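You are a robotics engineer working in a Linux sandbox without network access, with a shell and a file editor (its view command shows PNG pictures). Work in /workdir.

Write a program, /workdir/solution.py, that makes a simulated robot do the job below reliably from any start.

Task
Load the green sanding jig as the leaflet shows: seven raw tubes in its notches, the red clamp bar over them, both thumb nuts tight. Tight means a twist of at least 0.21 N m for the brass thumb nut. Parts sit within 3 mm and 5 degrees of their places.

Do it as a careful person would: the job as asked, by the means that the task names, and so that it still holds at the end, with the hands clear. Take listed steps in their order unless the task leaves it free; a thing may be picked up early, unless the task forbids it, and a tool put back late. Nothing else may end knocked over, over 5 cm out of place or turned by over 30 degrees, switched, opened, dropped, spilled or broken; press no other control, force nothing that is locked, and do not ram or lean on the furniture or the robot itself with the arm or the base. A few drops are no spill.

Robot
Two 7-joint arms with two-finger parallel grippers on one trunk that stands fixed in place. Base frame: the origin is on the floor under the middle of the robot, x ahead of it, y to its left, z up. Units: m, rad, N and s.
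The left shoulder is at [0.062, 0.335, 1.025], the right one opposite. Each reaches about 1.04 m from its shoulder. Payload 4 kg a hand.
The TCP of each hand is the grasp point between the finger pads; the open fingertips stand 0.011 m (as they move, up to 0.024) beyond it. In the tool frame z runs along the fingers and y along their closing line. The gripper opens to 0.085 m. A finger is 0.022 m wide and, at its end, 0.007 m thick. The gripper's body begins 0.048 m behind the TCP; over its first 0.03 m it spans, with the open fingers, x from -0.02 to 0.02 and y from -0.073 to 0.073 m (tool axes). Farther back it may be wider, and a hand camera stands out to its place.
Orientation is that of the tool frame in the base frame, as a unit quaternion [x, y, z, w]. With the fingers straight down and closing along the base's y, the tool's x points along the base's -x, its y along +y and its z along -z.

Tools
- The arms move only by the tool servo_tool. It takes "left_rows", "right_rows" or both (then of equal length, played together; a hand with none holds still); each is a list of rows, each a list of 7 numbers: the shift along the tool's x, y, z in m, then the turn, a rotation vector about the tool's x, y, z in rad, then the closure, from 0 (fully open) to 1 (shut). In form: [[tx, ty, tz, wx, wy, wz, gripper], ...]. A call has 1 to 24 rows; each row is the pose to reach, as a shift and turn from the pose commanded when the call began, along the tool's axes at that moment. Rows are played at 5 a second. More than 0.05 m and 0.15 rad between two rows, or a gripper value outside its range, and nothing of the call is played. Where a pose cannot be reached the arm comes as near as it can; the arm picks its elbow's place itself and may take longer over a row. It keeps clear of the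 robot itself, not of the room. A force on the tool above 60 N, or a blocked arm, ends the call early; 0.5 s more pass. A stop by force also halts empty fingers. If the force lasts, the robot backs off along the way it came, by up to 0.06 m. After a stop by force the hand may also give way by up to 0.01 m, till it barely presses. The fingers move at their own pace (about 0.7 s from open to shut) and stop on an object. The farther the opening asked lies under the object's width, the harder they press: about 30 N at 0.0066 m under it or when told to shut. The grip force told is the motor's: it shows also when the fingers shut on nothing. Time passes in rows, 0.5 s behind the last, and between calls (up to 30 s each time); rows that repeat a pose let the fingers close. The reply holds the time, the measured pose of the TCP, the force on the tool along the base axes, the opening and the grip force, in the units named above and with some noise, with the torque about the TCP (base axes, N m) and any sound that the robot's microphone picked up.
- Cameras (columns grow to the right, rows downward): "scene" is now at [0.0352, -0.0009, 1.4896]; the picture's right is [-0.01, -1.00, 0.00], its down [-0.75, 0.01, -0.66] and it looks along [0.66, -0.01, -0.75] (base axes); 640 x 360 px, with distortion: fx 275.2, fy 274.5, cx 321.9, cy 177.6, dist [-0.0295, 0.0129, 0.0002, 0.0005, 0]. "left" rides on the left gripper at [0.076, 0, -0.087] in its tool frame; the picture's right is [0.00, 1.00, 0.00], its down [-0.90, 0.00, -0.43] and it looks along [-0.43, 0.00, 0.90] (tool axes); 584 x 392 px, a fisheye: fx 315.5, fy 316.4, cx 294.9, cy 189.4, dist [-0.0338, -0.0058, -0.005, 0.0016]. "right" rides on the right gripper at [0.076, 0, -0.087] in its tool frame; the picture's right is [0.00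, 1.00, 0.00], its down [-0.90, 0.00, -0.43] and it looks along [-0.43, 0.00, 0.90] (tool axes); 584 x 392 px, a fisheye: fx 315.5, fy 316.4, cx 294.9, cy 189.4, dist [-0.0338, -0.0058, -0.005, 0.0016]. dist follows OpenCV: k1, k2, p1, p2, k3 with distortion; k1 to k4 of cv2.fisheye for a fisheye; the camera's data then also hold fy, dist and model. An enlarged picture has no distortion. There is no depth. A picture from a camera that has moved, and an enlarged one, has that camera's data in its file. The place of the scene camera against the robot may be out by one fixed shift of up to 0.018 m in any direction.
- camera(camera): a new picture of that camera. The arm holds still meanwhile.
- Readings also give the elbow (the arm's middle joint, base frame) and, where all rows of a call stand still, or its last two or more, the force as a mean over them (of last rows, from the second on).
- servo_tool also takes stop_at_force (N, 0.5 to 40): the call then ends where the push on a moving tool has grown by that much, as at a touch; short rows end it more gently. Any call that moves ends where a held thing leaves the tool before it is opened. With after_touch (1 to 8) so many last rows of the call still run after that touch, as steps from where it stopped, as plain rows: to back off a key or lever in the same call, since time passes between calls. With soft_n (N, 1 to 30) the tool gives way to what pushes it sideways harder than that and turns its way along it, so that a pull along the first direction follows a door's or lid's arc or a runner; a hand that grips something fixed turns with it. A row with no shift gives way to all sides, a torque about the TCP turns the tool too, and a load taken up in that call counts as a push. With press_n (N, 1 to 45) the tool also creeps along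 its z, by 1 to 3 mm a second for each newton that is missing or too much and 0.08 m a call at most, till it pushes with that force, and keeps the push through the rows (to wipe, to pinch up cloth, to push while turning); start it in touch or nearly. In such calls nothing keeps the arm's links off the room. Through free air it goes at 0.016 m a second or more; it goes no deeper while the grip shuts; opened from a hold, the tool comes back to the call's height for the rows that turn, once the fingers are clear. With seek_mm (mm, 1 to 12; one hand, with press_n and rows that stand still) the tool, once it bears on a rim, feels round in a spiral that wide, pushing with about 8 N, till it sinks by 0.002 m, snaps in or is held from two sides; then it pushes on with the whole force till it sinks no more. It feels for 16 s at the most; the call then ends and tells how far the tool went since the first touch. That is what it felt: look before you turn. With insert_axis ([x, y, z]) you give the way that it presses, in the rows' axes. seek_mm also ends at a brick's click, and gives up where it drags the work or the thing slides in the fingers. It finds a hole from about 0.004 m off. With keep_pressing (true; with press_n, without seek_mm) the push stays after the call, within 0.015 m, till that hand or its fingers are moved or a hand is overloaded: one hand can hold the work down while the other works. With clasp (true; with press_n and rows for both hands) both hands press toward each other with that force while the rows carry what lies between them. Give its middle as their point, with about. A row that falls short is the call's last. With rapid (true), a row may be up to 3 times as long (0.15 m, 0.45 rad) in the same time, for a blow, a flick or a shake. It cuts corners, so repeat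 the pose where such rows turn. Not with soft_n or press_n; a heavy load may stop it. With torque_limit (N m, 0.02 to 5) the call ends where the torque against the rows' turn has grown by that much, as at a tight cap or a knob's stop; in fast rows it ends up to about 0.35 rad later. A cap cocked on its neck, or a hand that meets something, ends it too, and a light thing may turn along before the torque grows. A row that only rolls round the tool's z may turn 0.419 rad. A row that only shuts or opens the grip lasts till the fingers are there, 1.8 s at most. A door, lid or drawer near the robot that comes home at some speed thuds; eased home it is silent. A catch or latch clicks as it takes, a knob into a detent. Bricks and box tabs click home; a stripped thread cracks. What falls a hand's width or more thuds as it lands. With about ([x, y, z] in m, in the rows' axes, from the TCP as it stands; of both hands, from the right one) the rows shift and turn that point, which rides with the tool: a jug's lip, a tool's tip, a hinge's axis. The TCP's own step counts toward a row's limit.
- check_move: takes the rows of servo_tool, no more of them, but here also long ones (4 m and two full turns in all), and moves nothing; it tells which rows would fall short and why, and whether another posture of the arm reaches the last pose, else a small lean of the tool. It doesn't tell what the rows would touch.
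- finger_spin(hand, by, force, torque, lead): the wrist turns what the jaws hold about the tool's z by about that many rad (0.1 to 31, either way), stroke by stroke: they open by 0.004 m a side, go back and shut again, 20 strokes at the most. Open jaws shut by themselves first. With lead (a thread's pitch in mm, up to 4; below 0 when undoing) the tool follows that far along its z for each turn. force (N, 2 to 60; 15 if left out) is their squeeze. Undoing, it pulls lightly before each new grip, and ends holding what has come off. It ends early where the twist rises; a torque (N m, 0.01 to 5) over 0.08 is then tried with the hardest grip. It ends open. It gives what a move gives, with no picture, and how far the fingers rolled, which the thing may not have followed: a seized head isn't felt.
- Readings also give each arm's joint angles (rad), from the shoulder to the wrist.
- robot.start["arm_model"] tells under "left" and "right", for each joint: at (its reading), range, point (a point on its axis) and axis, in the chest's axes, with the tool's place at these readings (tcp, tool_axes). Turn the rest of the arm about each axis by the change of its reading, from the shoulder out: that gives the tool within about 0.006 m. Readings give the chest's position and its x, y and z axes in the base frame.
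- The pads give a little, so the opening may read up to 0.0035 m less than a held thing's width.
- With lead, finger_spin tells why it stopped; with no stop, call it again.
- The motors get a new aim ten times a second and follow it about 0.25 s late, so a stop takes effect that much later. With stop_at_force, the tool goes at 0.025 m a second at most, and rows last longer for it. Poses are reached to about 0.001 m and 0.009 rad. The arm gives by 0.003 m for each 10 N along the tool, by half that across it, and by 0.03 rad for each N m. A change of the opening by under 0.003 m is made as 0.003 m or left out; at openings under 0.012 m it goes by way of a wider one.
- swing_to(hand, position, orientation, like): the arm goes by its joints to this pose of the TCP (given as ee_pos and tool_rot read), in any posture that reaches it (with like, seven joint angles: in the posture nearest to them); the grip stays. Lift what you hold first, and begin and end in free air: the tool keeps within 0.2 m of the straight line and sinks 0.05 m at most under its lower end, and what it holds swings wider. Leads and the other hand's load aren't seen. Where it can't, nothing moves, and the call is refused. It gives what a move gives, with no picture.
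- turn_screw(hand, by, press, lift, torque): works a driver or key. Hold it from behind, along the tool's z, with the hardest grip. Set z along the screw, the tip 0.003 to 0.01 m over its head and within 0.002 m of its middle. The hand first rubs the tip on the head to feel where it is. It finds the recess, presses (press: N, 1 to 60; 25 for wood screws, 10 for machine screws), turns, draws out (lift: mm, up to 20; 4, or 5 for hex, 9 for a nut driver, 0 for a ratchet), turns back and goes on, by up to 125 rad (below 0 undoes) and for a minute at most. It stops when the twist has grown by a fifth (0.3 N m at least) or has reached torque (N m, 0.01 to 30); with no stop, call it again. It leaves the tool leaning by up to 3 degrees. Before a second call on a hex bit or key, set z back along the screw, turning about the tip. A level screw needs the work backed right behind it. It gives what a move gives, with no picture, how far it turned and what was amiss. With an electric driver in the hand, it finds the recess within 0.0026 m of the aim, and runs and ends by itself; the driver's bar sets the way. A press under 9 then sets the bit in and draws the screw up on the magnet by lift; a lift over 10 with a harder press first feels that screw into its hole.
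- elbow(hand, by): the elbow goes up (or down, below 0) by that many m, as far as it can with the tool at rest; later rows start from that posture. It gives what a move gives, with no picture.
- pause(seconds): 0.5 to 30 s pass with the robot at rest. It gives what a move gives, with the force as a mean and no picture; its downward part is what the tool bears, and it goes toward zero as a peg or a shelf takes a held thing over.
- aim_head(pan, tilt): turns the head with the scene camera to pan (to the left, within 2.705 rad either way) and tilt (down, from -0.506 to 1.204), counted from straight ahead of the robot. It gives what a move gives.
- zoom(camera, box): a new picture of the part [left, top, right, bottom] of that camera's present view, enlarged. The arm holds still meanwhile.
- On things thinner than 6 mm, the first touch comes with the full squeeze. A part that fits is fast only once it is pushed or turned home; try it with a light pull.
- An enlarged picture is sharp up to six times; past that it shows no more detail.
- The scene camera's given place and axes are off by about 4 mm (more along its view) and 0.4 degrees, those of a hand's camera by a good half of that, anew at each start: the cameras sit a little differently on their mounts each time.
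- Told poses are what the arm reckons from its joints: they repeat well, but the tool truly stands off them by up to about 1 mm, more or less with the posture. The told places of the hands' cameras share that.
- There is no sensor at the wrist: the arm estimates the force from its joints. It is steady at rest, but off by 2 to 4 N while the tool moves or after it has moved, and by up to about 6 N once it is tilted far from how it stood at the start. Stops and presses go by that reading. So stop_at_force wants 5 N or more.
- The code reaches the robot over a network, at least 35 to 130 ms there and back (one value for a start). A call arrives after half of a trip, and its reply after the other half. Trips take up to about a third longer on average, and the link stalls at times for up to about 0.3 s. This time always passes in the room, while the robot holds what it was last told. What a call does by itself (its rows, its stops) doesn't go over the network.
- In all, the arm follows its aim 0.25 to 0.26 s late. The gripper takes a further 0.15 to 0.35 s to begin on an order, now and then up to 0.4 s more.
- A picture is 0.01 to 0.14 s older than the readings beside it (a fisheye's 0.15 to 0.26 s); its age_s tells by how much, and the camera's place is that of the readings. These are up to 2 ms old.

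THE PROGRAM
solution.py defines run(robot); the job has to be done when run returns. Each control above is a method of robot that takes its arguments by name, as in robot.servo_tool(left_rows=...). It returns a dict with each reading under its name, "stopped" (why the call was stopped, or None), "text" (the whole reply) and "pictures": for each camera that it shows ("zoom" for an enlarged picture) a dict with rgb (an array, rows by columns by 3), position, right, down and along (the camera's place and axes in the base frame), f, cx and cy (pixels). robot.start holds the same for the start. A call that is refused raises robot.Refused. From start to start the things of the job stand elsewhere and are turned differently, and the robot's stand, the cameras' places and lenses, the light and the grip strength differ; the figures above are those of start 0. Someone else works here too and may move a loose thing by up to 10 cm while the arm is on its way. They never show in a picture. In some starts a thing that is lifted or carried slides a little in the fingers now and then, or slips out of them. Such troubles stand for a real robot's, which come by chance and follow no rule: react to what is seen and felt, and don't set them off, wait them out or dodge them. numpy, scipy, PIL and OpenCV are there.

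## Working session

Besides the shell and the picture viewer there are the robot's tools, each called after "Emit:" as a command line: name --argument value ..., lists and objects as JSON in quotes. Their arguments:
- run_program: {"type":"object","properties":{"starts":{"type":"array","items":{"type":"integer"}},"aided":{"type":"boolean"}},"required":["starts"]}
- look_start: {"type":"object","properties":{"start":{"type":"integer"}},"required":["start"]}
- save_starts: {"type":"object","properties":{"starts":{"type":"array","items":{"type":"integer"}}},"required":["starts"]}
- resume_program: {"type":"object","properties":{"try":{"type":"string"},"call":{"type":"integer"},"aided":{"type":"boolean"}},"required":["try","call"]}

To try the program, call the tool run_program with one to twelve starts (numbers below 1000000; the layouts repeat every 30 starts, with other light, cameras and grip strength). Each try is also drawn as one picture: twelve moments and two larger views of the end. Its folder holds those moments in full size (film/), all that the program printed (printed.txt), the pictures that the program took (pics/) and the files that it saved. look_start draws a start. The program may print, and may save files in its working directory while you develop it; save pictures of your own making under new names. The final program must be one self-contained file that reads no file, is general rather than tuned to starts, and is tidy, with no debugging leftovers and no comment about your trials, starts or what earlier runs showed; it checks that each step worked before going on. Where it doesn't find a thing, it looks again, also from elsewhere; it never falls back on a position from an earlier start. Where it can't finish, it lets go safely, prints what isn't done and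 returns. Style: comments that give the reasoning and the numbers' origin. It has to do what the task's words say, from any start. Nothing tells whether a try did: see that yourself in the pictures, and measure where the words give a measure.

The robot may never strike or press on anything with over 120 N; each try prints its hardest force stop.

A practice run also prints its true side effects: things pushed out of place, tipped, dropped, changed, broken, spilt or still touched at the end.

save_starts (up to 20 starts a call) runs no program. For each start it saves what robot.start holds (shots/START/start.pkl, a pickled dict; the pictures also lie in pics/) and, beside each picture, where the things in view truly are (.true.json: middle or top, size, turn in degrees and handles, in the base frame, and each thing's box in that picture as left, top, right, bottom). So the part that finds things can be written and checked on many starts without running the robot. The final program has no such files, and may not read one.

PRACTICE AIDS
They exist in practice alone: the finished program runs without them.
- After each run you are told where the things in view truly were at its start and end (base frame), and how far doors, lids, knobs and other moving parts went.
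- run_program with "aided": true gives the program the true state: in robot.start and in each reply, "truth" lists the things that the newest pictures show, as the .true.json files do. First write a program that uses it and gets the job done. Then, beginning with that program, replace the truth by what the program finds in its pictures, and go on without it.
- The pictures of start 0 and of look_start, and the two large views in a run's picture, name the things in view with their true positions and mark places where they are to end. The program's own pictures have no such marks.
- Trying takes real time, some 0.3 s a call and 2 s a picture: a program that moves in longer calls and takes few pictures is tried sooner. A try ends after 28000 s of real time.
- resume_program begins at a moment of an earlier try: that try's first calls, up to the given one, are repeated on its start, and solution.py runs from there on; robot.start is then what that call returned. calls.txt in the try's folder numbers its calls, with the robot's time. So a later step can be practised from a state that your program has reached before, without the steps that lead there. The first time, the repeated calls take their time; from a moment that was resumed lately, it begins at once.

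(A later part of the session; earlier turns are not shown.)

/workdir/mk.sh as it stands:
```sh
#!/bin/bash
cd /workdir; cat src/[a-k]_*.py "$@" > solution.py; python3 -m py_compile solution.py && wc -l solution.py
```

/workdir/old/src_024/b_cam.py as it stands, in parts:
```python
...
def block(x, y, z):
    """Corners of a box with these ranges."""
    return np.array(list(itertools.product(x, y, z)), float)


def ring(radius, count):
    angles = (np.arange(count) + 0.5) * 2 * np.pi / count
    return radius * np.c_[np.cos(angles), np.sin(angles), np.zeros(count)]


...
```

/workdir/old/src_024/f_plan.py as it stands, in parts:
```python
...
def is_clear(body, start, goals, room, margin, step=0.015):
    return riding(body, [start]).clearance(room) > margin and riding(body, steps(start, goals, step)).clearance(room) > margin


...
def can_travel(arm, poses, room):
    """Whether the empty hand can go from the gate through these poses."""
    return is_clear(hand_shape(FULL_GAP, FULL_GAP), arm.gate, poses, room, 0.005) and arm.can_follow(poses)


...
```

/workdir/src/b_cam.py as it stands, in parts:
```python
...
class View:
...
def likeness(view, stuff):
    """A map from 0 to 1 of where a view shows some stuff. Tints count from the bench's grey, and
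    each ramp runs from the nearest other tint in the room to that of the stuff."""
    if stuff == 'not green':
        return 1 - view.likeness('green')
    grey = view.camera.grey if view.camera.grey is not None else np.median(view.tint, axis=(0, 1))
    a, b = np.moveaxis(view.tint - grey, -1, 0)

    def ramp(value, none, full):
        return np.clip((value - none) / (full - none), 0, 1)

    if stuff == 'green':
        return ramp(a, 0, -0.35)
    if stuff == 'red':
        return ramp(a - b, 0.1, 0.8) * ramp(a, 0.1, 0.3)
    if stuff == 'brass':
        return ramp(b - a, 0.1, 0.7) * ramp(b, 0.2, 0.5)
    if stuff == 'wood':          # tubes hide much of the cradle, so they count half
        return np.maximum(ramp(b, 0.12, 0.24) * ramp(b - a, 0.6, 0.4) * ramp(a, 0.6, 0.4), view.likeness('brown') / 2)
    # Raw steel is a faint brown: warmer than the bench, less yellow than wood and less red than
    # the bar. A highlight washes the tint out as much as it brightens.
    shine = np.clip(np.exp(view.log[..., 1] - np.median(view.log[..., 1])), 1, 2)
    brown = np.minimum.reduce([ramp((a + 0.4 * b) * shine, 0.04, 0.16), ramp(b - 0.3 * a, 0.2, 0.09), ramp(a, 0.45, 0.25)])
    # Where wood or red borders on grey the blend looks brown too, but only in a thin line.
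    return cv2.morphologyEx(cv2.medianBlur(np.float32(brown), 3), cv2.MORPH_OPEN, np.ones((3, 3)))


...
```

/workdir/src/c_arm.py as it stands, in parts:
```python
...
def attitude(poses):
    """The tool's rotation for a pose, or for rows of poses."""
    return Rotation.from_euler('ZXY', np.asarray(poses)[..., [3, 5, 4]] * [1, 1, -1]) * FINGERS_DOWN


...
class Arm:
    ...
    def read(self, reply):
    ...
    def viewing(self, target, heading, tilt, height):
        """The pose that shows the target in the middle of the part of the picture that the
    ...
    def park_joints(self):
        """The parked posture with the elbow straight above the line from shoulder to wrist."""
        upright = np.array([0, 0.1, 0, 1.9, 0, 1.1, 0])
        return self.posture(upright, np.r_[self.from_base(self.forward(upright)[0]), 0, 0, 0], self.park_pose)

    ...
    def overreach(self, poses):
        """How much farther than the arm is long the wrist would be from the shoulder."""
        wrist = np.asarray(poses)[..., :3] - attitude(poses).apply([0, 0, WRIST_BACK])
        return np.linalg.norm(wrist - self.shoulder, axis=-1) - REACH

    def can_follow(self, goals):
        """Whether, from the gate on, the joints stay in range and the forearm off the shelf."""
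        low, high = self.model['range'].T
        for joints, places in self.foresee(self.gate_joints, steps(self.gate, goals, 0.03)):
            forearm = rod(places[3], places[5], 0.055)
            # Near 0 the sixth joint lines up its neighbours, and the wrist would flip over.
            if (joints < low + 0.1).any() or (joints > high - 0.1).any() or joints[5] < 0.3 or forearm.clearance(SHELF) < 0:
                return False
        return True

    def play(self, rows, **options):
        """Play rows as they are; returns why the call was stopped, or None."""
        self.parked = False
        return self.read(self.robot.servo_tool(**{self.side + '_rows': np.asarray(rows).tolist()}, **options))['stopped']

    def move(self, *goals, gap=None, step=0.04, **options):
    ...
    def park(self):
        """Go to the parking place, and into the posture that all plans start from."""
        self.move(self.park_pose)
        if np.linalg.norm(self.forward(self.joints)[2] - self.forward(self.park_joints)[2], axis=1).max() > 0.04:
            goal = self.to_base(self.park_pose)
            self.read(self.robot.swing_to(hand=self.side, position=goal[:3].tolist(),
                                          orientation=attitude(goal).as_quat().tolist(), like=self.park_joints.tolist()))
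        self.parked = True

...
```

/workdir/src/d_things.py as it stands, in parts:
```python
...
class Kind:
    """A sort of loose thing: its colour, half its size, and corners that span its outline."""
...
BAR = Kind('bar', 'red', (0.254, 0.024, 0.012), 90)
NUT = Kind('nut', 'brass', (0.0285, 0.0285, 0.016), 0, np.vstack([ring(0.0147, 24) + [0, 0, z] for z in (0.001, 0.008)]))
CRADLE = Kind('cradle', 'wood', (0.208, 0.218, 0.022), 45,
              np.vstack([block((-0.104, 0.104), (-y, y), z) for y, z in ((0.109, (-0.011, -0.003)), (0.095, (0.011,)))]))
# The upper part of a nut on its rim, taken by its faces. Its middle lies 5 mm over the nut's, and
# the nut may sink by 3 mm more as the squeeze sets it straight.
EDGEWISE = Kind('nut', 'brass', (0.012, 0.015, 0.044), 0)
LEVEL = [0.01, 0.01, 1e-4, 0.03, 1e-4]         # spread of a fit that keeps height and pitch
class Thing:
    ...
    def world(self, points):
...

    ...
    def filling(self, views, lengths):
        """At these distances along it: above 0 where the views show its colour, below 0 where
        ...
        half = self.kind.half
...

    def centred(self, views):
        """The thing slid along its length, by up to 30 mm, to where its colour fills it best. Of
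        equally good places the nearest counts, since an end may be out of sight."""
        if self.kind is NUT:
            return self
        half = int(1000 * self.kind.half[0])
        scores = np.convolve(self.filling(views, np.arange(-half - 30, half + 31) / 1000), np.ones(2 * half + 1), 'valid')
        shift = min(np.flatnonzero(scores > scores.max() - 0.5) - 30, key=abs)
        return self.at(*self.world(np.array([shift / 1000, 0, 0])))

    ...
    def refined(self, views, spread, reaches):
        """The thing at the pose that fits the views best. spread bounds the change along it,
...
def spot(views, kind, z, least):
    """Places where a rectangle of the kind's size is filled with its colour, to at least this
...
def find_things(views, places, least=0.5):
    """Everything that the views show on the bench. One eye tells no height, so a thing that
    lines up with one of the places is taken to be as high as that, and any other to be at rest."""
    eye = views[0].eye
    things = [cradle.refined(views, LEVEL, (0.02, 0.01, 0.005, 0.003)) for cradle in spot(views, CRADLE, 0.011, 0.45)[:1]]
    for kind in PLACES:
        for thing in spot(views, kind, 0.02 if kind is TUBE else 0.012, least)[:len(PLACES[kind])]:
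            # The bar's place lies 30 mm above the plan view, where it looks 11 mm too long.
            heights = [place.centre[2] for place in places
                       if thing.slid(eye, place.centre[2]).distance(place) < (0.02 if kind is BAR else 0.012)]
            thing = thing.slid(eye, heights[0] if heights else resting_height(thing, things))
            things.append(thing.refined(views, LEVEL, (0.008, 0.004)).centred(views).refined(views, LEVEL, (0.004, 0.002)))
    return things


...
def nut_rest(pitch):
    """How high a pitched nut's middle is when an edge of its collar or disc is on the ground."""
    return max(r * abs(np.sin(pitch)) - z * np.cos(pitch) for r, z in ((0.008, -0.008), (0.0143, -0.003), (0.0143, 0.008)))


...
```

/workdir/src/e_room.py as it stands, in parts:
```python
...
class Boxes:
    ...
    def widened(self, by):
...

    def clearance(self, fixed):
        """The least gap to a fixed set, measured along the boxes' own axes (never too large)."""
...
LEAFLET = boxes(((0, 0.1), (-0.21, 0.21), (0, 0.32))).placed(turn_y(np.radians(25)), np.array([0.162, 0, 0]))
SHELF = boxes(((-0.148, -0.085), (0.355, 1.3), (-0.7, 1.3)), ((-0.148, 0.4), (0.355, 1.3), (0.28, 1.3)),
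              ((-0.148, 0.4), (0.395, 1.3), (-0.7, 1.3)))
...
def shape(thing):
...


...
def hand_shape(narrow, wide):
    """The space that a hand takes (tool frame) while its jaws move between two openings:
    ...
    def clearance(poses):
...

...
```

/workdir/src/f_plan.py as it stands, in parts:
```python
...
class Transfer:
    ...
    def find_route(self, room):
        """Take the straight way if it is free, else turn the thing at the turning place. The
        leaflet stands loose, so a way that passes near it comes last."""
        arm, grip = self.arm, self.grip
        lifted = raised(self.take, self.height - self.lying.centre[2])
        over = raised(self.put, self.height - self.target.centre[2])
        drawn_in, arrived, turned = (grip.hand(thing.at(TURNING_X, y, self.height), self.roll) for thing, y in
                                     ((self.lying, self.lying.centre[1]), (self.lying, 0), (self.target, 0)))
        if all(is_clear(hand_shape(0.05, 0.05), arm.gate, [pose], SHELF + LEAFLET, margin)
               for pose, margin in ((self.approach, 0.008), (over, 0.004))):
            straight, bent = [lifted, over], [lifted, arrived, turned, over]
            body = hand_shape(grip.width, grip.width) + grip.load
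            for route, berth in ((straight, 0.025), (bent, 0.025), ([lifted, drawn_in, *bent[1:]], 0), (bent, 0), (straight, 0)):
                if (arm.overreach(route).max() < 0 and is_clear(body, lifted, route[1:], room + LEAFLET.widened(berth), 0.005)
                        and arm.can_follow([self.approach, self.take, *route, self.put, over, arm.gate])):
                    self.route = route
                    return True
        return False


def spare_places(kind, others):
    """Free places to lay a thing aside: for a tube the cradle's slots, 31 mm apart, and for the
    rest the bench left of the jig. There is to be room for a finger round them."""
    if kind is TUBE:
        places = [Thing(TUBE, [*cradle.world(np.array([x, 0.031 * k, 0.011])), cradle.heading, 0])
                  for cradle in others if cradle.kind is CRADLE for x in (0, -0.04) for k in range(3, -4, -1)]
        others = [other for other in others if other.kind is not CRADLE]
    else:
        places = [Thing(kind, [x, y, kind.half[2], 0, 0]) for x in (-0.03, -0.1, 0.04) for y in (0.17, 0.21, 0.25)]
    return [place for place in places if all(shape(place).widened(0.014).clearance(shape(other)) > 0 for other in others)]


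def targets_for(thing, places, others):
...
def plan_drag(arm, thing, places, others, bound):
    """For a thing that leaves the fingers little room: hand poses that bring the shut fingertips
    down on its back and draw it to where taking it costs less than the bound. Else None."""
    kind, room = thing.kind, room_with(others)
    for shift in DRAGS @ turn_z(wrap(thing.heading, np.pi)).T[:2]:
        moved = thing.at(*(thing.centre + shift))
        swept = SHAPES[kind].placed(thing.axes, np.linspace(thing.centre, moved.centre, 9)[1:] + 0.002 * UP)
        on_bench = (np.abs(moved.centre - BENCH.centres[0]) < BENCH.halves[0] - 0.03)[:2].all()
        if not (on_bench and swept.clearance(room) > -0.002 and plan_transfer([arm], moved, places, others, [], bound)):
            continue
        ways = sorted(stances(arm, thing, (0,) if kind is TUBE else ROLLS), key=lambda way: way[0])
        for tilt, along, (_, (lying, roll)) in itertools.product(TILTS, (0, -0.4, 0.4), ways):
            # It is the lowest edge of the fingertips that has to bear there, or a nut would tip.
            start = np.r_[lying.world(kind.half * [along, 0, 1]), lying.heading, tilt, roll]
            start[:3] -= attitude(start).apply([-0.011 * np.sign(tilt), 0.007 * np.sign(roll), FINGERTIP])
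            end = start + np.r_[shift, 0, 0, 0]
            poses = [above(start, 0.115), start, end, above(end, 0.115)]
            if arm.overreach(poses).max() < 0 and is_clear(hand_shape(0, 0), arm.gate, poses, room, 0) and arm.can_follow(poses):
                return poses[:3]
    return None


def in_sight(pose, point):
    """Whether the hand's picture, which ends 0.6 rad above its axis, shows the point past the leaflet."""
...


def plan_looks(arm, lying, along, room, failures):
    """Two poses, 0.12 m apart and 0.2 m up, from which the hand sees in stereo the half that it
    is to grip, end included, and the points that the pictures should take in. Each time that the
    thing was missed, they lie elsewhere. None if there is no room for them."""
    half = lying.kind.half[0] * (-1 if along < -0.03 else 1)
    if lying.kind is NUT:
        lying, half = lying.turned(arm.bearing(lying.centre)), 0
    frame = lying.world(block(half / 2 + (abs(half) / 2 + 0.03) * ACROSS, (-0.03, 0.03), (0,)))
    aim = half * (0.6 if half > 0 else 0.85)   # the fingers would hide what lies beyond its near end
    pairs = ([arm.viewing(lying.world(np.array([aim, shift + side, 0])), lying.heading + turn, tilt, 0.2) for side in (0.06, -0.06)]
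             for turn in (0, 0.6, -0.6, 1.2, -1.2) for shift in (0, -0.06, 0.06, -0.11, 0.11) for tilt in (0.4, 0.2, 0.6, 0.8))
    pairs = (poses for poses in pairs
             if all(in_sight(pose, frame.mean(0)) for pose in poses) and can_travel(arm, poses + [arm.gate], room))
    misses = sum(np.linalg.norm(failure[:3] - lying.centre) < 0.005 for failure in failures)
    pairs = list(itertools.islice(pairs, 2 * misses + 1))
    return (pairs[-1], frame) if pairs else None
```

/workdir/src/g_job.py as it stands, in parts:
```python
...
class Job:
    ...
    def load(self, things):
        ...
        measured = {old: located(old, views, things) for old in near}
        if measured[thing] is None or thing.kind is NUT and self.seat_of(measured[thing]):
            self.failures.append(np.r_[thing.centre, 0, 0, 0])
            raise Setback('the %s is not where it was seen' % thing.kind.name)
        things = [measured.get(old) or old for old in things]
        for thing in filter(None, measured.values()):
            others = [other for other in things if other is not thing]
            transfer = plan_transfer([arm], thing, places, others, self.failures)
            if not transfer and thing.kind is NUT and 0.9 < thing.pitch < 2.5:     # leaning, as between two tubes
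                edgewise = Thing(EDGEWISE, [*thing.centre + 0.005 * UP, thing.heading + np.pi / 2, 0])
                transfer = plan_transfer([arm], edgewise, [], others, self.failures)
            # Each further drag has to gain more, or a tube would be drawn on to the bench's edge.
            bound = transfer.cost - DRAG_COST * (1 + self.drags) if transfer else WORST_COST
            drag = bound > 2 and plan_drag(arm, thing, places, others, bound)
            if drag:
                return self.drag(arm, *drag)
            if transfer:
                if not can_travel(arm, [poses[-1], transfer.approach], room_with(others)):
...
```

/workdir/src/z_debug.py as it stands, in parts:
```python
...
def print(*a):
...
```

```bash
cd /workdir && python3 - <<'E'
def sub(p,a,b):
    s=open(p).read(); assert s.count(a)==1,(p,a,s.count(a)); open(p,'w').write(s.replace(a,b))
sub('src/b_cam.py',"""    brown = np.minimum.reduce([ramp((a + 0.4 * b) * shine, 0.04, 0.16), ramp(b - 0.3 * a, 0.2, 0.09), ramp(a, 0.45, 0.25)])
""","""    brown = np.minimum.reduce([ramp((a + 0.4 * b) * shine, 0.04, 0.16), ramp(b - 0.3 * a, 0.2, 0.09),
                               ramp(a, 0.45, 0.25)])
""")
sub('src/c_arm.py',"""            if (joints < low + 0.1).any() or (joints > high - 0.1).any() or joints[5] < 0.3 or forearm.clearance(SHELF) < 0:
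""","""            if np.minimum(joints - low, high - joints).min() < 0.1 or joints[5] < 0.3 or forearm.clearance(SHELF) < 0:
""")
sub('src/c_arm.py',"""        return self.read(self.robot.servo_tool(**{self.side + '_rows': np.asarray(rows).tolist()}, **options))['stopped']
""","""        options[self.side + '_rows'] = np.asarray(rows).tolist()
        return self.read(self.robot.servo_tool(**options))['stopped']
""")
sub('src/c_arm.py',"""            self.read(self.robot.swing_to(hand=self.side, position=goal[:3].tolist(),
                                          orientation=attitude(goal).as_quat().tolist(), like=self.park_joints.tolist()))
""","""            self.read(self.robot.swing_to(hand=self.side, position=goal[:3].tolist(), like=self.park_joints.tolist(),
                                          orientation=attitude(goal).as_quat().tolist()))
""")
sub('src/d_things.py',"""NUT = Kind('nut', 'brass', (0.0285, 0.0285, 0.016), 0, np.vstack([ring(0.0147, 24) + [0, 0, z] for z in (0.001, 0.008)]))
CRADLE = Kind('cradle', 'wood', (0.208, 0.218, 0.022), 45,
              np.vstack([block((-0.104, 0.104), (-y, y), z) for y, z in ((0.109, (-0.011, -0.003)), (0.095, (0.011,)))]))
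""","""NUT = Kind('nut', 'brass', (0.0285, 0.0285, 0.016), 0,
           np.vstack([ring(0.0147, 24) + [0, 0, z] for z in (0.001, 0.008)]))
CRADLE = Kind('cradle', 'wood', (0.208, 0.218, 0.022), 45,
              np.vstack([block((-0.104, 0.104), (-0.109, 0.109), (-0.011, -0.003)),
                         block((-0.104, 0.104), (-0.095, 0.095), (0.011,))]))
""")
sub('src/d_things.py',"""        scores = np.convolve(self.filling(views, np.arange(-half - 30, half + 31) / 1000), np.ones(2 * half + 1), 'valid')
""","""        filling = self.filling(views, np.arange(-half - 30, half + 31) / 1000)
        scores = np.convolve(filling, np.ones(2 * half + 1), 'valid')
""")
sub('src/d_things.py',"""    things = [cradle.refined(views, LEVEL, (0.02, 0.01, 0.005, 0.003)) for cradle in spot(views, CRADLE, 0.011, 0.45)[:1]]
""","""    things = [cradle.refined(views, LEVEL, (0.02, 0.01, 0.005, 0.003))
              for cradle in spot(views, CRADLE, 0.011, 0.45)[:1]]
""")
sub('src/d_things.py',"""            things.append(thing.refined(views, LEVEL, (0.008, 0.004)).centred(views).refined(views, LEVEL, (0.004, 0.002)))
""","""            thing = thing.refined(views, LEVEL, (0.008, 0.004)).centred(views)
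            things.append(thing.refined(views, LEVEL, (0.004, 0.002)))
""")
sub('src/d_things.py',"""    return max(r * abs(np.sin(pitch)) - z * np.cos(pitch) for r, z in ((0.008, -0.008), (0.0143, -0.003), (0.0143, 0.008)))
""","""    edges = (0.008, -0.008), (0.0143, -0.003), (0.0143, 0.008)
    return max(radius * abs(np.sin(pitch)) - z * np.cos(pitch) for radius, z in edges)
""")
sub('src/f_plan.py',"""            for route, berth in ((straight, 0.025), (bent, 0.025), ([lifted, drawn_in, *bent[1:]], 0), (bent, 0), (straight, 0)):
                if (arm.overreach(route).max() < 0 and is_clear(body, lifted, route[1:], room + LEAFLET.widened(berth), 0.005)
""","""            roundabout = [lifted, drawn_in, *bent[1:]]
            for route, berth in ((straight, 0.025), (bent, 0.025), (roundabout, 0), (bent, 0), (straight, 0)):
                if (arm.overreach(route).max() < 0
                        and is_clear(body, lifted, route[1:], room + LEAFLET.widened(berth), 0.005)
""")
sub('src/f_plan.py',"""    return [place for place in places if all(shape(place).widened(0.014).clearance(shape(other)) > 0 for other in others)]
""","""    return [place for place in places
            if all(shape(place).widened(0.014).clearance(shape(other)) > 0 for other in others)]
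""")
sub('src/f_plan.py',"""            if arm.overreach(poses).max() < 0 and is_clear(hand_shape(0, 0), arm.gate, poses, room, 0) and arm.can_follow(poses):
""","""            if (arm.overreach(poses).max() < 0 and is_clear(hand_shape(0, 0), arm.gate, poses, room, 0)
                    and arm.can_follow(poses)):
""")
sub('src/f_plan.py',"""    pairs = ([arm.viewing(lying.world(np.array([aim, shift + side, 0])), lying.heading + turn, tilt, 0.2) for side in (0.06, -0.06)]
             for turn in (0, 0.6, -0.6, 1.2, -1.2) for shift in (0, -0.06, 0.06, -0.11, 0.11) for tilt in (0.4, 0.2, 0.6, 0.8))
    pairs = (poses for poses in pairs
             if all(in_sight(pose, frame.mean(0)) for pose in poses) and can_travel(arm, poses + [arm.gate], room))
    misses = sum(np.linalg.norm(failure[:3] - lying.centre) < 0.005 for failure in failures)
    pairs = list(itertools.islice(pairs, 2 * misses + 1))
    return (pairs[-1], frame) if pairs else None""","""    misses = sum(np.linalg.norm(failure[:3] - lying.centre) < 0.005 for failure in failures)
    pairs = []
    for turn, shift, tilt in itertools.product((0, 0.6, -0.6, 1.2, -1.2), (0, -0.06, 0.06, -0.11, 0.11),
                                               (0.4, 0.2, 0.6, 0.8)):
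        poses = [arm.viewing(lying.world(np.array([aim, shift + side, 0])), lying.heading + turn, tilt, 0.2)
                 for side in (0.06, -0.06)]
        if all(in_sight(pose, frame.mean(0)) for pose in poses) and can_travel(arm, poses + [arm.gate], room):
            pairs.append(poses)
            if len(pairs) > 2 * misses:
                break
    return (pairs[-1], frame) if pairs else None""")
sub('src/g_job.py',"""            if not transfer and thing.kind is NUT and 0.9 < thing.pitch < 2.5:     # leaning, as between two tubes
""","""            if not transfer and thing.kind is NUT and 0.9 < thing.pitch < 2.5:     # leaning, as between two tubes
""")
E
sed -n 163p src/g_job.py;  awk 'length>120 {print FILENAME":"FNR": "length}' src/[a-k]_*.py
```

```text
        near = [thing] + [other for other in loose if other is not thing and shape(other).clearance(shape(thing)) < 0.025]
src/g_job.py:163: 122
```

```bash
cd /workdir && python3 - <<'E'
def sub(p,a,b):
    s=open(p).read(); assert s.count(a)==1,(p,a,s.count(a)); open(p,'w').write(s.replace(a,b))
sub('src/g_job.py',"""        near = [thing] + [other for other in loose if other is not thing and shape(other).clearance(shape(thing)) < 0.025]
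""","""        near = [thing] + [other for other in loose
                          if other is not thing and shape(other).clearance(shape(thing)) < 0.025]
""")
E
./mk.sh; awk 'length>120 {print FILENAME":"FNR": "length}' solution.py
# unused names / undefined names check
python3 - <<'E'
import ast,builtins,re
src=open('/workdir/solution.py').read(); t=ast.parse(src)
names={}
for n in ast.walk(t):
    if isinstance(n,(ast.FunctionDef,ast.ClassDef)): names[n.name]=0
for n in t.body:
    if isinstance(n,ast.Assign):
        for x in ast.walk(n.targets[0]):
            if isinstance(x,ast.Name): names[x.id]=0
for k in names:
    c=len(re.findall(r'\b'+k+r'\b',src))
    if c<2: print('unused',k)
for n in ast.walk(t):
    if isinstance(n,ast.Attribute) and isinstance(n.ctx,ast.Store):
        if len(re.findall(r'\b'+n.attr+r'\b',src))<2: print('unused attr',n.attr)
E
grep -n -i -E "start [0-9]|trial|debug|truth|todo|run [0-9]|earlier" solution.py; head -30 t12.py
```

```text
1503 solution.py
unused __add__
1009:    """Where a thing may go, as (cost, thing there): to one of the places (earlier ones preferred),
exec(open('vis.py').read())
import json
class Fake:
    def __init__(s,n): s.start=pickle.load(open(f'shots/{n}/start.pkl','rb'))
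def desc(t):
    g=t.grip
    return '%s%s: %s a%.0f t%.2f b%.1f o%.0f h%.0f r%.1f ->y%.0f h%.0f r%.1f v%d'%(g.kind.name,np.int32(t.lying.pose[:3]*1000),t.arm.side[0],g.along*1000,g.tilt,g.beyond*1000,t.opening*1000,t.take[3]*57.3,t.take[5],t.target.centre[1]*1000,t.target.heading*57.3,t.roll,len(t.route)-2)
def simulate(s,jig,things,verbose=True):
    job=Job(Fake(s))
    for a in job.arms: a.eye.setting[:3]=jig
    state={'things':things}
    job.survey=lambda: state['things']
    def handle(wanted,things,places):
        t0=time.time()
        t,thing,others,looks=job.choose(wanted,things,places)
        g=t.grip; plain=g.kind is TUBE and abs(g.along)<0.001 and t.roll==0 and t.take[5]==0 and abs(t.lying.centre[2]-0.022)<0.001 and t.target.centre[1]>-0.1
        if verbose>1 or verbose and (t.cost>4 or g.tilt<0 or time.time()-t0>3): print('   ',desc(t),'c%.1f %.1fs'%(t.cost,time.time()-t0))
        state['things']=others+[t.target]
        if g.kind is NUT: job.threaded+=[p for p in PLACES[NUT] if p.distance(t.target)<0.001]
    job.handle=handle
    try: job.load()
    except Trouble as e: print('   TROUBLE',e,[np.int32(t.pose*1000) for t in state['things'] if not job.place_of(t)])
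if __name__=='__main__':
  for s in map(int,sys.argv[1:]):
    D,cams,V=calibrated(s); print(s,D['jig'])
    simulate(s,D['jig'],find_things(V[2:4]),1)
```

```bash
cd /workdir && cat t31.py; head -30 vis.py; timeout 500 python3 t31.py 2>&1 | tail -30
```

```text
"""map of where a nut can be looked at and taken. lower case = target badly framed"""
from vis import *
from multiprocessing import Pool
class Fake:
    def __init__(s,n): s.start=pickle.load(open(f'shots/{n}/start.pkl','rb'))
XS=np.arange(-0.18,0.28,0.04); YS=(0.33,0.30,0.27,0.24,0.21,0.18,0.15)
if len(sys.argv)>1: XS=np.arange(0.10,0.28,0.025)
def one(a):
    jig,x,y=a; job=Job(Fake(0))
    for a in job.arms: a.eye.setting[:3]=jig
    others=PLACES[TUBE]+PLACES[BAR]+[Thing(CRADLE,[0,-0.262,0.011,0,0]),PLACES[NUT][0]]
    nut=Thing(NUT,[x,y,.008,0,0]); room=room_with(others); arm=job.arms[0]
    if shape(nut).clearance(room_with(others))<-0.002 or (x>0.145 and y<0.225): return ' ## '
    t=plan_transfer([arm],nut,PLACES[NUT][1:],others,[])
    s='T' if t else 'D' if plan_drag(arm,nut,PLACES[NUT][1:],others,WORST_COST) else '-'
    L=plan_looks(arm,nut,0,room+shape(nut),[])
    if not L: return s+'-  '
    up=[]
    for p in L[0]:
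        R=attitude(p); loc=(nut.centre-p[:3]-R.apply(LENS))@R.apply(LENS_AXES).T; up.append(np.arctan2(-loc[1],loc[2]))
    return s+('L' if max(up)<0.5 else 'l')+'%d '%min(9,max(up)*10)
if __name__=='__main__':
  for jig in ([.685,-.022,0],[.735,.078,0]):
    with Pool(2) as p: R=p.map(one,[(jig,x,y) for y in YS for x in XS],1)
    print(jig,'\n    ',' '.join('%-4d'%(x*1000) for x in XS))
    for i,y in enumerate(YS): print(y*1000,' '.join(R[i*len(XS):(i+1)*len(XS)]))
import glob,pickle,sys,time
exec(''.join(open(f).read() for f in sorted(glob.glob('src/[a-k]_*.py'))))
np.set_printoptions(suppress=True,linewidth=170,precision=2)
STARTS=[0,1,6,11,12,16,18,21,23,24,27,29]
def load(s,run='016'):
    D=pickle.load(open(f'runs/{run}_start{s}/collect.pkl','rb'))
    cams={n:Camera(None,n,None,[0.7,0,0],None if n=='scene' else True) for n in('scene','left','right')}
    V=[]
    for d in D['log']:
        rgb=cv2.imdecode(d['rgb'],1); v=View(cams[d['cam']],d['told'],rgb,d['f'],d['centre']); v.tag=d['tag']; v.rgb=rgb; v.thing=d.get('thing'); v.truth=d['truth']; V.append(v)
    return D,cams,V
def draw(v,outlines,project,k=1):
    im=cv2.resize(np.uint8(255*(v.rgb/255.)**0.7),None,fx=k,fy=k,interpolation=cv2.INTER_CUBIC)
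    for o in outlines:
        if o.view is not v: continue
        for p,e,s,seen in zip(project(v,o.points),o.edge,o.strength,o.seen):
            if not seen: continue
            cv2.circle(im,tuple(np.int32((p+.5)*k)),1,(0,0,255),-1)
            if s>0: cv2.circle(im,tuple(np.int32((e+.5)*k)),1,(255,int(255*s),0),-1)
    return im
def save(ims,n,name='tmp/m.png'):
    h=max(i.shape[0] for i in ims);w=max(i.shape[1] for i in ims)
    W=np.zeros((h*((len(ims)+n-1)//n),w*n,3),np.uint8)
    for k,i in enumerate(ims):
        if i.ndim==2: i=np.repeat(np.uint8(np.clip(np.nan_to_num(i),0,1)*255)[...,None],3,2)
        W[k//n*h:k//n*h+i.shape[0],k%n*w:k%n*w+i.shape[1]]=i
    cv2.imwrite(name,W[...,::-1])
def calibrated(s,run='016',verbose=False):
    D,cams,V=load(s,run)
    if s%30 in(0,12): D['jig'][0]=0.735
[0.685, -0.022, 0] 
     -180 -139 -99  -59  -19  20   60   100  140  180  220  260 
330.0 TL2  TL2  TL4  TL4  TL4  TL4  TL4  DL4  DL4  DL4  DL4  -L4 
300.0 TL2  TL2  TL2  TL2  TL2  TL2  TL2  TL2  TL2  DL4  DL2  -L3 
270.0 TL2  TL2  TL2  TL2  TL2  TL2  TL2  TL2  TL2  DL2  DL3  -L4 
240.0 TL2  TL2  TL2  TL2  TL2  TL2  TL2  TL2  TL2  DL4  -L2  --  
210.0 TL2  TL2  TL2  TL2  TL2  TL2  TL2  TL2  TL2   ##   ##   ## 
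180.0 TL2  TL2  TL2  TL2  TL2  TL2  TL2  TL2  TL2   ##   ##   ## 
150.0 TL2  TL2  TL2  TL2  TL2  TL2  TL2  TL2  DL2   ##   ##   ## 
[0.735, 0.078, 0] 
     -180 -139 -99  -59  -19  20   60   100  140  180  220  260 
330.0 TL2  TL2  TL4  TL4  TL2  TL2  DL2  DL2  DL2  DL2  -L3  -L3 
300.0 TL2  TL2  TL2  TL2  TL2  TL2  TL2  TL2  DL2  DL2  DL3  -L3 
270.0 TL2  TL2  TL2  TL2  TL2  TL2  TL2  TL2  TL2  TL2  TL2  -L3 
240.0 TL2  TL2  TL2  TL2  TL2  TL2  TL2  TL2  TL2  DL2  -L4  -L2 
210.0 TL2  TL2  TL2  TL2  TL2  TL2  TL2  TL2  TL2   ##   ##   ## 
180.0 TL2  TL2  TL2  TL2  TL2  TL2  TL2  TL2  TL2   ##   ##   ## 
150.0 TL2  TL2  TL2  TL2  TL2  TL2  TL2  TL2  DL2   ##   ##   ## 
```

```bash
cd /workdir && ./mk.sh && rm -rf old/src_059 && cp -r src old/src_059 && cp solution.py old/solution_059.py && md5sum solution.py
```

```text
1503 solution.py
2c2128c7802e8f9ffcbd11b35d391846  solution.py
```

Emit:
run_program --starts '[1100,1101,1102,1103,1104,1105,1106,1107,1108,1109,1110,1111]' --aided false

```text
start 1100: the program ran to its end; ended at 1152 s after 577 calls; force stops 0; side effects: none; picture: runs/059_start1100/film.png
truly, at the start (base frame, m): raw tube middle [0.716, -0.29, 0.762], turned -1.0 degrees; raw tube middle [0.716, -0.259, 0.762], turned -1.0 degrees; raw tube middle [0.717, -0.228, 0.762], turned -1.0 degrees; raw tube middle [0.718, -0.197, 0.762], turned -1.0 degrees; raw tube middle [0.718, -0.166, 0.762], turned -1.0 degrees; raw tube middle [0.74, 0.081, 0.756], turned 52.0 degrees; raw tube middle [0.72, -0.104, 0.762], turned -1.0 degrees; red clamp bar middle [0.715, 0.278, 0.746], turned 0.0 degrees; brass thumb nut middle [0.793, 0.371, 0.748], turned 87.0 degrees; brass thumb nut middle [0.658, 0.361, 0.748], turned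 -107.0 degrees; long wooden cradle middle [0.718, -0.197, 0.751], turned -1.0 degrees
truly, at the end (base frame, m): raw tube middle [0.735, -0.006, 0.768], turned 0.0 degrees; raw tube middle [0.735, 0.023, 0.768], turned 0.0 degrees; raw tube middle [0.735, 0.051, 0.768], turned 0.0 degrees; raw tube middle [0.735, 0.079, 0.768], turned 0.0 degrees; raw tube middle [0.734, 0.106, 0.768], turned 0.0 degrees; raw tube middle [0.735, 0.162, 0.768], turned 0.0 degrees; raw tube middle [0.735, 0.134, 0.768], turned 0.0 degrees; red clamp bar middle [0.625, 0.079, 0.78], turned -90.0 degrees; brass thumb nut middle [0.625, -0.035, 0.794], turned 104.0 degrees; brass thumb nut middle [0.625, 0.191, 0.794], turned -104.0 degrees; long wooden cradle middle [0.718, -0.199, 0.751], turned -1.0 degrees
Done: the jig is loaded and both nuts are tight.

start 1101: the program ran to its end; ended at 1168 s after 596 calls; force stops 0; side effects: none; picture: runs/059_start1101/film.png
truly, at the start (base frame, m): raw tube middle [0.685, -0.373, 0.762], turned 0.0 degrees; raw tube middle [0.685, -0.342, 0.762], turned 0.0 degrees; raw tube middle [0.685, -0.311, 0.762], turned 0.0 degrees; raw tube middle [0.685, -0.28, 0.762], turned 0.0 degrees; raw tube middle [0.617, 0.005, 0.757], turned 85.0 degrees; raw tube middle [0.685, -0.218, 0.762], turned 0.0 degrees; raw tube middle [0.715, -0.019, 0.756], turned 79.0 degrees; red clamp bar middle [0.675, 0.158, 0.746], turned -2.0 degrees; brass thumb nut middle [0.571, 0.249, 0.748], turned -78.0 degrees; brass thumb nut middle [0.699, 0.219, 0.748], turned -117.0 degrees; long wooden cradle middle [0.685, -0.28, 0.751], turned 0.0 degrees
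truly, at the end (base frame, m): raw tube middle [0.684, -0.05, 0.768], turned 0.0 degrees; raw tube middle [0.685, -0.021, 0.768], turned 0.0 degrees; raw tube middle [0.685, 0.006, 0.768], turned 0.0 degrees; raw tube middle [0.685, 0.034, 0.768], turned 0.0 degrees; raw tube middle [0.685, -0.106, 0.768], turned 0.0 degrees; raw tube middle [0.684, -0.078, 0.768], turned 0.0 degrees; raw tube middle [0.684, 0.063, 0.768], turned 0.0 degrees; red clamp bar middle [0.574, -0.022, 0.78], turned -90.0 degrees; brass thumb nut middle [0.575, 0.091, 0.794], turned -104.0 degrees; brass thumb nut middle [0.575, -0.135, 0.794], turned -120.0 degrees; long wooden cradle middle [0.685, -0.281, 0.751], turned 0.0 degrees
Done: the jig is loaded and both nuts are tight.

start 1102: the program ran to its end; ended at 1134 s after 577 calls; force stops 0; side effects: none; picture: runs/059_start1102/film.png
truly, at the start (base frame, m): raw tube middle [0.699, -0.284, 0.762], turned -4.0 degrees; raw tube middle [0.701, -0.253, 0.762], turned -4.0 degrees; raw tube middle [0.704, -0.222, 0.762], turned -4.0 degrees; raw tube middle [0.706, -0.191, 0.762], turned -4.0 degrees; raw tube middle [0.708, -0.16, 0.762], turned -4.0 degrees; raw tube middle [0.71, -0.129, 0.762], turned -4.0 degrees; raw tube middle [0.713, -0.098, 0.762], turned -4.0 degrees; red clamp bar middle [0.688, 0.237, 0.746], turned -173.0 degrees; brass thumb nut middle [0.59, 0.314, 0.748], turned -150.0 degrees; brass thumb nut middle [0.831, 0.344, 0.748], turned -107.0 degrees; long wooden cradle middle [0.706, -0.191, 0.751], turned -4.0 degrees
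truly, at the end (base frame, m): raw tube middle [0.735, -0.006, 0.768], turned 0.0 degrees; raw tube middle [0.735, 0.022, 0.768], turned 0.0 degrees; raw tube middle [0.734, 0.051, 0.768], turned 0.0 degrees; raw tube middle [0.735, 0.079, 0.768], turned 0.0 degrees; raw tube middle [0.735, 0.106, 0.768], turned 0.0 degrees; raw tube middle [0.736, 0.134, 0.768], turned 0.0 degrees; raw tube middle [0.735, 0.162, 0.768], turned 0.0 degrees; red clamp bar middle [0.625, 0.079, 0.78], turned 90.0 degrees; brass thumb nut middle [0.625, 0.191, 0.794], turned -176.0 degrees; brass thumb nut middle [0.625, -0.035, 0.794], turned -89.0 degrees; long wooden cradle middle [0.706, -0.192, 0.751], turned -4.0 degrees
Done: the jig is loaded and both nuts are tight.

start 1103: the program ran to its end; ended at 1296 s after 669 calls; force stops 0; side effects: none; picture: runs/059_start1103/film.png
truly, at the start (base frame, m): raw tube middle [0.672, -0.375, 0.762], turned -1.0 degrees; raw tube middle [0.672, -0.344, 0.762], turned -1.0 degrees; raw tube middle [0.673, -0.313, 0.762], turned -1.0 degrees; raw tube middle [0.674, -0.282, 0.762], turned -1.0 degrees; raw tube middle [0.674, -0.251, 0.762], turned -1.0 degrees; raw tube middle [0.77, -0.017, 0.756], turned -91.0 degrees; raw tube middle [0.635, 0.069, 0.757], turned 120.0 degrees; red clamp bar middle [0.637, 0.172, 0.746], turned -4.0 degrees; brass thumb nut middle [0.662, 0.263, 0.748], turned 133.0 degrees; brass thumb nut middle [0.837, 0.239, 0.748], turned -22.0 degrees; long wooden cradle middle [0.674, -0.282, 0.751], turned -1.0 degrees
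truly, at the end (base frame, m): raw tube middle [0.685, -0.106, 0.768], turned 0.0 degrees; raw tube middle [0.685, -0.078, 0.768], turned 0.0 degrees; raw tube middle [0.684, -0.049, 0.768], turned 0.0 degrees; raw tube middle [0.686, -0.021, 0.768], turned 0.0 degrees; raw tube middle [0.685, 0.006, 0.768], turned 0.0 degrees; raw tube middle [0.685, 0.062, 0.768], turned 180.0 degrees; raw tube middle [0.685, 0.034, 0.768], turned 0.0 degrees; red clamp bar middle [0.575, -0.022, 0.78], turned -90.0 degrees; brass thumb nut middle [0.575, 0.091, 0.794], turned 112.0 degrees; brass thumb nut middle [0.575, -0.135, 0.794], turned -46.0 degrees; long wooden cradle middle [0.674, -0.283, 0.751], turned -1.0 degrees
Looking again: stopped in row 14 (right hand): the held thing left the tool
Looking again: there is no room to take the tube
Looking again: there is no room to take the tube
Looking again: there is no room to take the tube
Looking again: there is no room to take the tube
Looking again: there is no room to take the tube
Done: the jig is loaded and both nuts are tight.

start 1104: the program ran to its end; ended at 1286 s after 641 calls; force stops 0; side effects: none; picture: runs/059_start1104/film.png
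truly, at the start (base frame, m): raw tube middle [0.662, -0.438, 0.762], turned -2.0 degrees; raw tube middle [0.663, -0.407, 0.762], turned -2.0 degrees; raw tube middle [0.664, -0.376, 0.762], turned -2.0 degrees; raw tube middle [0.666, -0.345, 0.762], turned -2.0 degrees; raw tube middle [0.667, -0.314, 0.762], turned -2.0 degrees; raw tube middle [0.668, -0.283, 0.762], turned -2.0 degrees; raw tube middle [0.682, -0.221, 0.746], turned 2.0 degrees; red clamp bar middle [0.647, 0.094, 0.746], turned 1.0 degrees; brass thumb nut middle [0.728, 0.222, 0.748], turned 67.0 degrees; brass thumb nut middle [0.833, 0.17, 0.748], turned -2.0 degrees; long wooden cradle middle [0.666, -0.345, 0.751], turned -2.0 degrees
truly, at the end (base frame, m): raw tube middle [0.684, -0.128, 0.768], turned 0.0 degrees; raw tube middle [0.685, -0.1, 0.768], turned 0.0 degrees; raw tube middle [0.685, -0.072, 0.768], turned 0.0 degrees; raw tube middle [0.685, -0.043, 0.768], turned 0.0 degrees; raw tube middle [0.684, -0.016, 0.768], turned 0.0 degrees; raw tube middle [0.685, 0.013, 0.768], turned 0.0 degrees; raw tube middle [0.685, -0.156, 0.768], turned 0.0 degrees; red clamp bar middle [0.575, -0.071, 0.78], turned -90.0 degrees; brass thumb nut middle [0.575, -0.185, 0.794], turned -3.0 degrees; brass thumb nut middle [0.575, 0.041, 0.794], turned 22.0 degrees; long wooden cradle middle [0.666, -0.346, 0.751], turned -2.0 degrees
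Looking again: the fingers do not hold the tube
Looking again: there is no room to take the tube
Done: the jig is loaded and both nuts are tight.

start 1105: the program ran to its end; ended at 1246 s after 640 calls; force stops 0; side effects: none; picture: runs/059_start1105/film.png
truly, at the start (base frame, m): raw tube middle [0.666, -0.371, 0.762], turned 0.0 degrees; raw tube middle [0.666, -0.34, 0.762], turned 0.0 degrees; raw tube middle [0.666, -0.309, 0.762], turned 0.0 degrees; raw tube middle [0.666, -0.278, 0.762], turned 0.0 degrees; raw tube middle [0.666, -0.247, 0.762], turned 0.0 degrees; raw tube middle [0.665, -0.216, 0.762], turned 0.0 degrees; raw tube middle [0.727, 0.056, 0.757], turned -71.0 degrees; red clamp bar middle [0.694, 0.153, 0.746], turned -5.0 degrees; brass thumb nut middle [0.62, 0.271, 0.748], turned 71.0 degrees; brass thumb nut middle [0.753, 0.218, 0.748], turned -95.0 degrees; long wooden cradle middle [0.666, -0.278, 0.751], turned 0.0 degrees
truly, at the end (base frame, m): raw tube middle [0.685, -0.106, 0.768], turned 0.0 degrees; raw tube middle [0.685, -0.078, 0.768], turned 0.0 degrees; raw tube middle [0.685, -0.049, 0.768], turned 0.0 degrees; raw tube middle [0.685, -0.021, 0.768], turned 0.0 degrees; raw tube middle [0.685, 0.006, 0.768], turned 0.0 degrees; raw tube middle [0.685, 0.034, 0.768], turned 0.0 degrees; raw tube middle [0.684, 0.062, 0.768], turned 0.0 degrees; red clamp bar middle [0.576, -0.021, 0.78], turned -90.0 degrees; brass thumb nut middle [0.575, 0.091, 0.794], turned 75.0 degrees; brass thumb nut middle [0.575, -0.135, 0.794], turned -99.0 degrees; long wooden cradle middle [0.666, -0.278, 0.751], turned 0.0 degrees
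Done: the jig is loaded and both nuts are tight.

start 1106: the program ran to its end; ended at 1172 s after 590 calls; force stops 0; side effects: none; picture: runs/059_start1106/film.png
truly, at the start (base frame, m): raw tube middle [0.708, -0.231, 0.762], turned -4.0 degrees; raw tube middle [0.711, -0.2, 0.762], turned -4.0 degrees; raw tube middle [0.713, -0.169, 0.762], turned -4.0 degrees; raw tube middle [0.715, -0.138, 0.762], turned -4.0 degrees; raw tube middle [0.718, -0.107, 0.762], turned -4.0 degrees; raw tube middle [0.643, 0.242, 0.756], turned -56.0 degrees; raw tube middle [0.722, -0.045, 0.762], turned -4.0 degrees; red clamp bar middle [0.721, 0.341, 0.746], turned -2.0 degrees; brass thumb nut middle [0.78, 0.404, 0.748], turned -61.0 degrees; brass thumb nut middle [0.663, 0.422, 0.748], turned -29.0 degrees
truly, at the end (base frame, m): raw tube middle [0.735, 0.044, 0.768], turned 0.0 degrees; raw tube middle [0.735, 0.072, 0.768], turned 0.0 degrees; raw tube middle [0.735, 0.1, 0.768], turned 0.0 degrees; raw tube middle [0.734, 0.128, 0.768], turned 0.0 degrees; raw tube middle [0.735, 0.156, 0.768], turned 0.0 degrees; raw tube middle [0.736, 0.213, 0.768], turned 0.0 degrees; raw tube middle [0.734, 0.184, 0.768], turned 0.0 degrees; red clamp bar middle [0.625, 0.128, 0.78], turned -90.0 degrees; brass thumb nut middle [0.625, 0.241, 0.794], turned -61.0 degrees; brass thumb nut middle [0.625, 0.015, 0.794], turned 6.0 degrees
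Looking again: stopped in row 10 (left hand): the force on the tool changed by as much as was asked
Done: the jig is loaded and both nuts are tight.

start 1107: the program ran to its end; ended at 1113 s after 579 calls; force stops 0; side effects: none; picture: runs/059_start1107/film.png
truly, at the start (base frame, m): raw tube middle [0.685, -0.323, 0.762], turned 0.0 degrees; raw tube middle [0.738, -0.359, 0.746], turned -1.0 degrees; raw tube middle [0.685, -0.261, 0.762], turned 0.0 degrees; raw tube middle [0.685, -0.23, 0.762], turned 0.0 degrees; raw tube middle [0.685, -0.199, 0.762], turned 0.0 degrees; raw tube middle [0.685, -0.168, 0.762], turned 0.0 degrees; raw tube middle [0.685, -0.137, 0.762], turned 0.0 degrees; red clamp bar middle [0.662, 0.331, 0.746], turned 8.0 degrees; brass thumb nut middle [0.76, 0.223, 0.748], turned 35.0 degrees; brass thumb nut middle [0.574, 0.221, 0.748], turned -84.0 degrees; long wooden cradle middle [0.685, -0.23, 0.751], turned 0.0 degrees
truly, at the end (base frame, m): raw tube middle [0.685, 0.113, 0.768], turned 0.0 degrees; raw tube middle [0.686, -0.056, 0.768], turned 0.0 degrees; raw tube middle [0.685, -0.028, 0.768], turned 0.0 degrees; raw tube middle [0.685, 0.0, 0.768], turned 0.0 degrees; raw tube middle [0.686, 0.028, 0.768], turned 0.0 degrees; raw tube middle [0.685, 0.056, 0.768], turned 0.0 degrees; raw tube middle [0.685, 0.084, 0.768], turned 0.0 degrees; red clamp bar middle [0.575, 0.028, 0.78], turned -90.0 degrees; brass thumb nut middle [0.575, -0.085, 0.794], turned 33.0 degrees; brass thumb nut middle [0.575, 0.141, 0.794], turned -86.0 degrees; long wooden cradle middle [0.685, -0.23, 0.751], turned 0.0 degrees
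Done: the jig is loaded and both nuts are tight.

start 1108: the program ran to its end; ended at 1131 s after 577 calls; force stops 0; side effects: none; picture: runs/059_start1108/film.png
truly, at the start (base frame, m): raw tube middle [0.67, -0.279, 0.762], turned 4.0 degrees; raw tube middle [0.667, -0.248, 0.762], turned 4.0 degrees; raw tube middle [0.665, -0.217, 0.762], turned 4.0 degrees; raw tube middle [0.663, -0.186, 0.762], turned 4.0 degrees; raw tube middle [0.656, 0.108, 0.756], turned -62.0 degrees; raw tube middle [0.658, -0.124, 0.762], turned 4.0 degrees; raw tube middle [0.655, -0.093, 0.762], turned 4.0 degrees; red clamp bar middle [0.675, 0.277, 0.746], turned 0.0 degrees; brass thumb nut middle [0.771, 0.348, 0.748], turned 44.0 degrees; brass thumb nut middle [0.589, 0.336, 0.748], turned 32.0 degrees; long wooden cradle middle [0.663, -0.186, 0.751], turned 4.0 degrees; leaflet middle [0.919, 0.078, 0.885], turned -90.0 degrees
truly, at the end (base frame, m): raw tube middle [0.684, -0.006, 0.768], turned 0.0 degrees; raw tube middle [0.684, 0.022, 0.768], turned 0.0 degrees; raw tube middle [0.685, 0.051, 0.768], turned 0.0 degrees; raw tube middle [0.685, 0.078, 0.768], turned 0.0 degrees; raw tube middle [0.684, 0.162, 0.768], turned 0.0 degrees; raw tube middle [0.685, 0.106, 0.768], turned 0.0 degrees; raw tube middle [0.685, 0.135, 0.768], turned 0.0 degrees; red clamp bar middle [0.575, 0.078, 0.78], turned -90.0 degrees; brass thumb nut middle [0.575, -0.035, 0.794], turned 42.0 degrees; brass thumb nut middle [0.575, 0.191, 0.794], turned 12.0 degrees; long wooden cradle middle [0.662, -0.186, 0.751], turned 4.0 degrees
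Done: the jig is loaded and both nuts are tight.

start 1109: the program ran to its end; ended at 1182 s after 607 calls; force stops 0; side effects: none; picture: runs/059_start1109/film.png
truly, at the start (base frame, m): raw tube middle [0.671, -0.228, 0.762], turned 1.0 degrees; raw tube middle [0.647, -0.019, 0.746], turned 1.0 degrees; raw tube middle [0.67, -0.166, 0.762], turned 1.0 degrees; raw tube middle [0.669, -0.135, 0.762], turned 1.0 degrees; raw tube middle [0.669, -0.104, 0.762], turned 1.0 degrees; raw tube middle [0.668, -0.073, 0.762], turned 1.0 degrees; raw tube middle [0.627, 0.182, 0.759], turned -102.0 degrees; red clamp bar middle [0.675, 0.308, 0.746], turned -2.0 degrees; brass thumb nut middle [0.644, 0.401, 0.748], turned -141.0 degrees; brass thumb nut middle [0.731, 0.422, 0.748], turned 173.0 degrees; long wooden cradle middle [0.669, -0.135, 0.751], turned 1.0 degrees
truly, at the end (base frame, m): raw tube middle [0.685, 0.129, 0.768], turned 0.0 degrees; raw tube middle [0.685, 0.043, 0.768], turned 0.0 degrees; raw tube middle [0.685, 0.072, 0.768], turned 0.0 degrees; raw tube middle [0.686, 0.101, 0.768], turned 0.0 degrees; raw tube middle [0.684, 0.156, 0.768], turned 0.0 degrees; raw tube middle [0.684, 0.184, 0.768], turned 0.0 degrees; raw tube middle [0.685, 0.212, 0.768], turned 0.0 degrees; red clamp bar middle [0.574, 0.129, 0.78], turned -90.0 degrees; brass thumb nut middle [0.575, 0.241, 0.794], turned -139.0 degrees; brass thumb nut middle [0.575, 0.015, 0.794], turned -170.0 degrees
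Done: the jig is loaded and both nuts are tight.

start 1110: the program ran to its end; ended at 1118 s after 578 calls; force stops 0; side effects: none; picture: runs/059_start1110/film.png
truly, at the start (base frame, m): raw tube middle [0.706, -0.374, 0.762], turned -2.0 degrees; raw tube middle [0.707, -0.343, 0.762], turned -2.0 degrees; raw tube middle [0.709, -0.312, 0.762], turned -2.0 degrees; raw tube middle [0.71, -0.281, 0.762], turned -2.0 degrees; raw tube middle [0.711, -0.25, 0.762], turned -2.0 degrees; raw tube middle [0.712, -0.219, 0.762], turned -2.0 degrees; raw tube middle [0.714, -0.188, 0.762], turned -2.0 degrees; red clamp bar middle [0.755, 0.157, 0.746], turned 2.0 degrees; brass thumb nut middle [0.584, 0.228, 0.748], turned -80.0 degrees; brass thumb nut middle [0.708, 0.257, 0.748], turned -104.0 degrees; long wooden cradle middle [0.71, -0.281, 0.751], turned -2.0 degrees
truly, at the end (base frame, m): raw tube middle [0.735, -0.106, 0.768], turned 0.0 degrees; raw tube middle [0.734, -0.077, 0.768], turned 0.0 degrees; raw tube middle [0.735, -0.05, 0.768], turned 0.0 degrees; raw tube middle [0.735, -0.022, 0.768], turned 0.0 degrees; raw tube middle [0.735, 0.006, 0.768], turned 0.0 degrees; raw tube middle [0.735, 0.034, 0.768], turned 0.0 degrees; raw tube middle [0.736, 0.062, 0.768], turned 0.0 degrees; red clamp bar middle [0.626, -0.022, 0.78], turned -90.0 degrees; brass thumb nut middle [0.625, 0.091, 0.794], turned -79.0 degrees; brass thumb nut middle [0.625, -0.135, 0.794], turned -112.0 degrees; long wooden cradle middle [0.71, -0.281, 0.751], turned -2.0 degrees
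Done: the jig is loaded and both nuts are tight.

start 1111: the program ran to its end; ended at 1191 s after 599 calls; force stops 0; side effects: none; picture: runs/059_start1111/film.png
truly, at the start (base frame, m): raw tube middle [0.661, -0.327, 0.762], turned -3.0 degrees; raw tube middle [0.663, -0.296, 0.762], turned -3.0 degrees; raw tube middle [0.664, -0.265, 0.762], turned -3.0 degrees; raw tube middle [0.665, -0.234, 0.762], turned -3.0 degrees; raw tube middle [0.61, 0.1, 0.758], turned -96.0 degrees; raw tube middle [0.668, -0.172, 0.762], turned -3.0 degrees; raw tube middle [0.669, -0.141, 0.762], turned -3.0 degrees; red clamp bar middle [0.66, 0.195, 0.746], turned -179.0 degrees; brass thumb nut middle [0.593, 0.355, 0.748], turned 20.0 degrees; brass thumb nut middle [0.528, 0.277, 0.748], turned 109.0 degrees; long wooden cradle middle [0.665, -0.234, 0.751], turned -3.0 degrees
truly, at the end (base frame, m): raw tube middle [0.685, -0.056, 0.768], turned 0.0 degrees; raw tube middle [0.686, -0.027, 0.768], turned 0.0 degrees; raw tube middle [0.685, 0.001, 0.768], turned 0.0 degrees; raw tube middle [0.684, 0.029, 0.768], turned 0.0 degrees; raw tube middle [0.685, 0.112, 0.768], turned 0.0 degrees; raw tube middle [0.686, 0.056, 0.768], turned 0.0 degrees; raw tube middle [0.685, 0.084, 0.768], turned 0.0 degrees; red clamp bar middle [0.575, 0.029, 0.78], turned 90.0 degrees; brass thumb nut middle [0.575, -0.085, 0.794], turned 43.0 degrees; brass thumb nut middle [0.575, 0.141, 0.794], turned 88.0 degrees; long wooden cradle middle [0.665, -0.235, 0.751], turned -3.0 degrees
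Looking again: stopped in row 8 (left hand): the held thing left the tool
Done: the jig is loaded and both nuts are tight.
```

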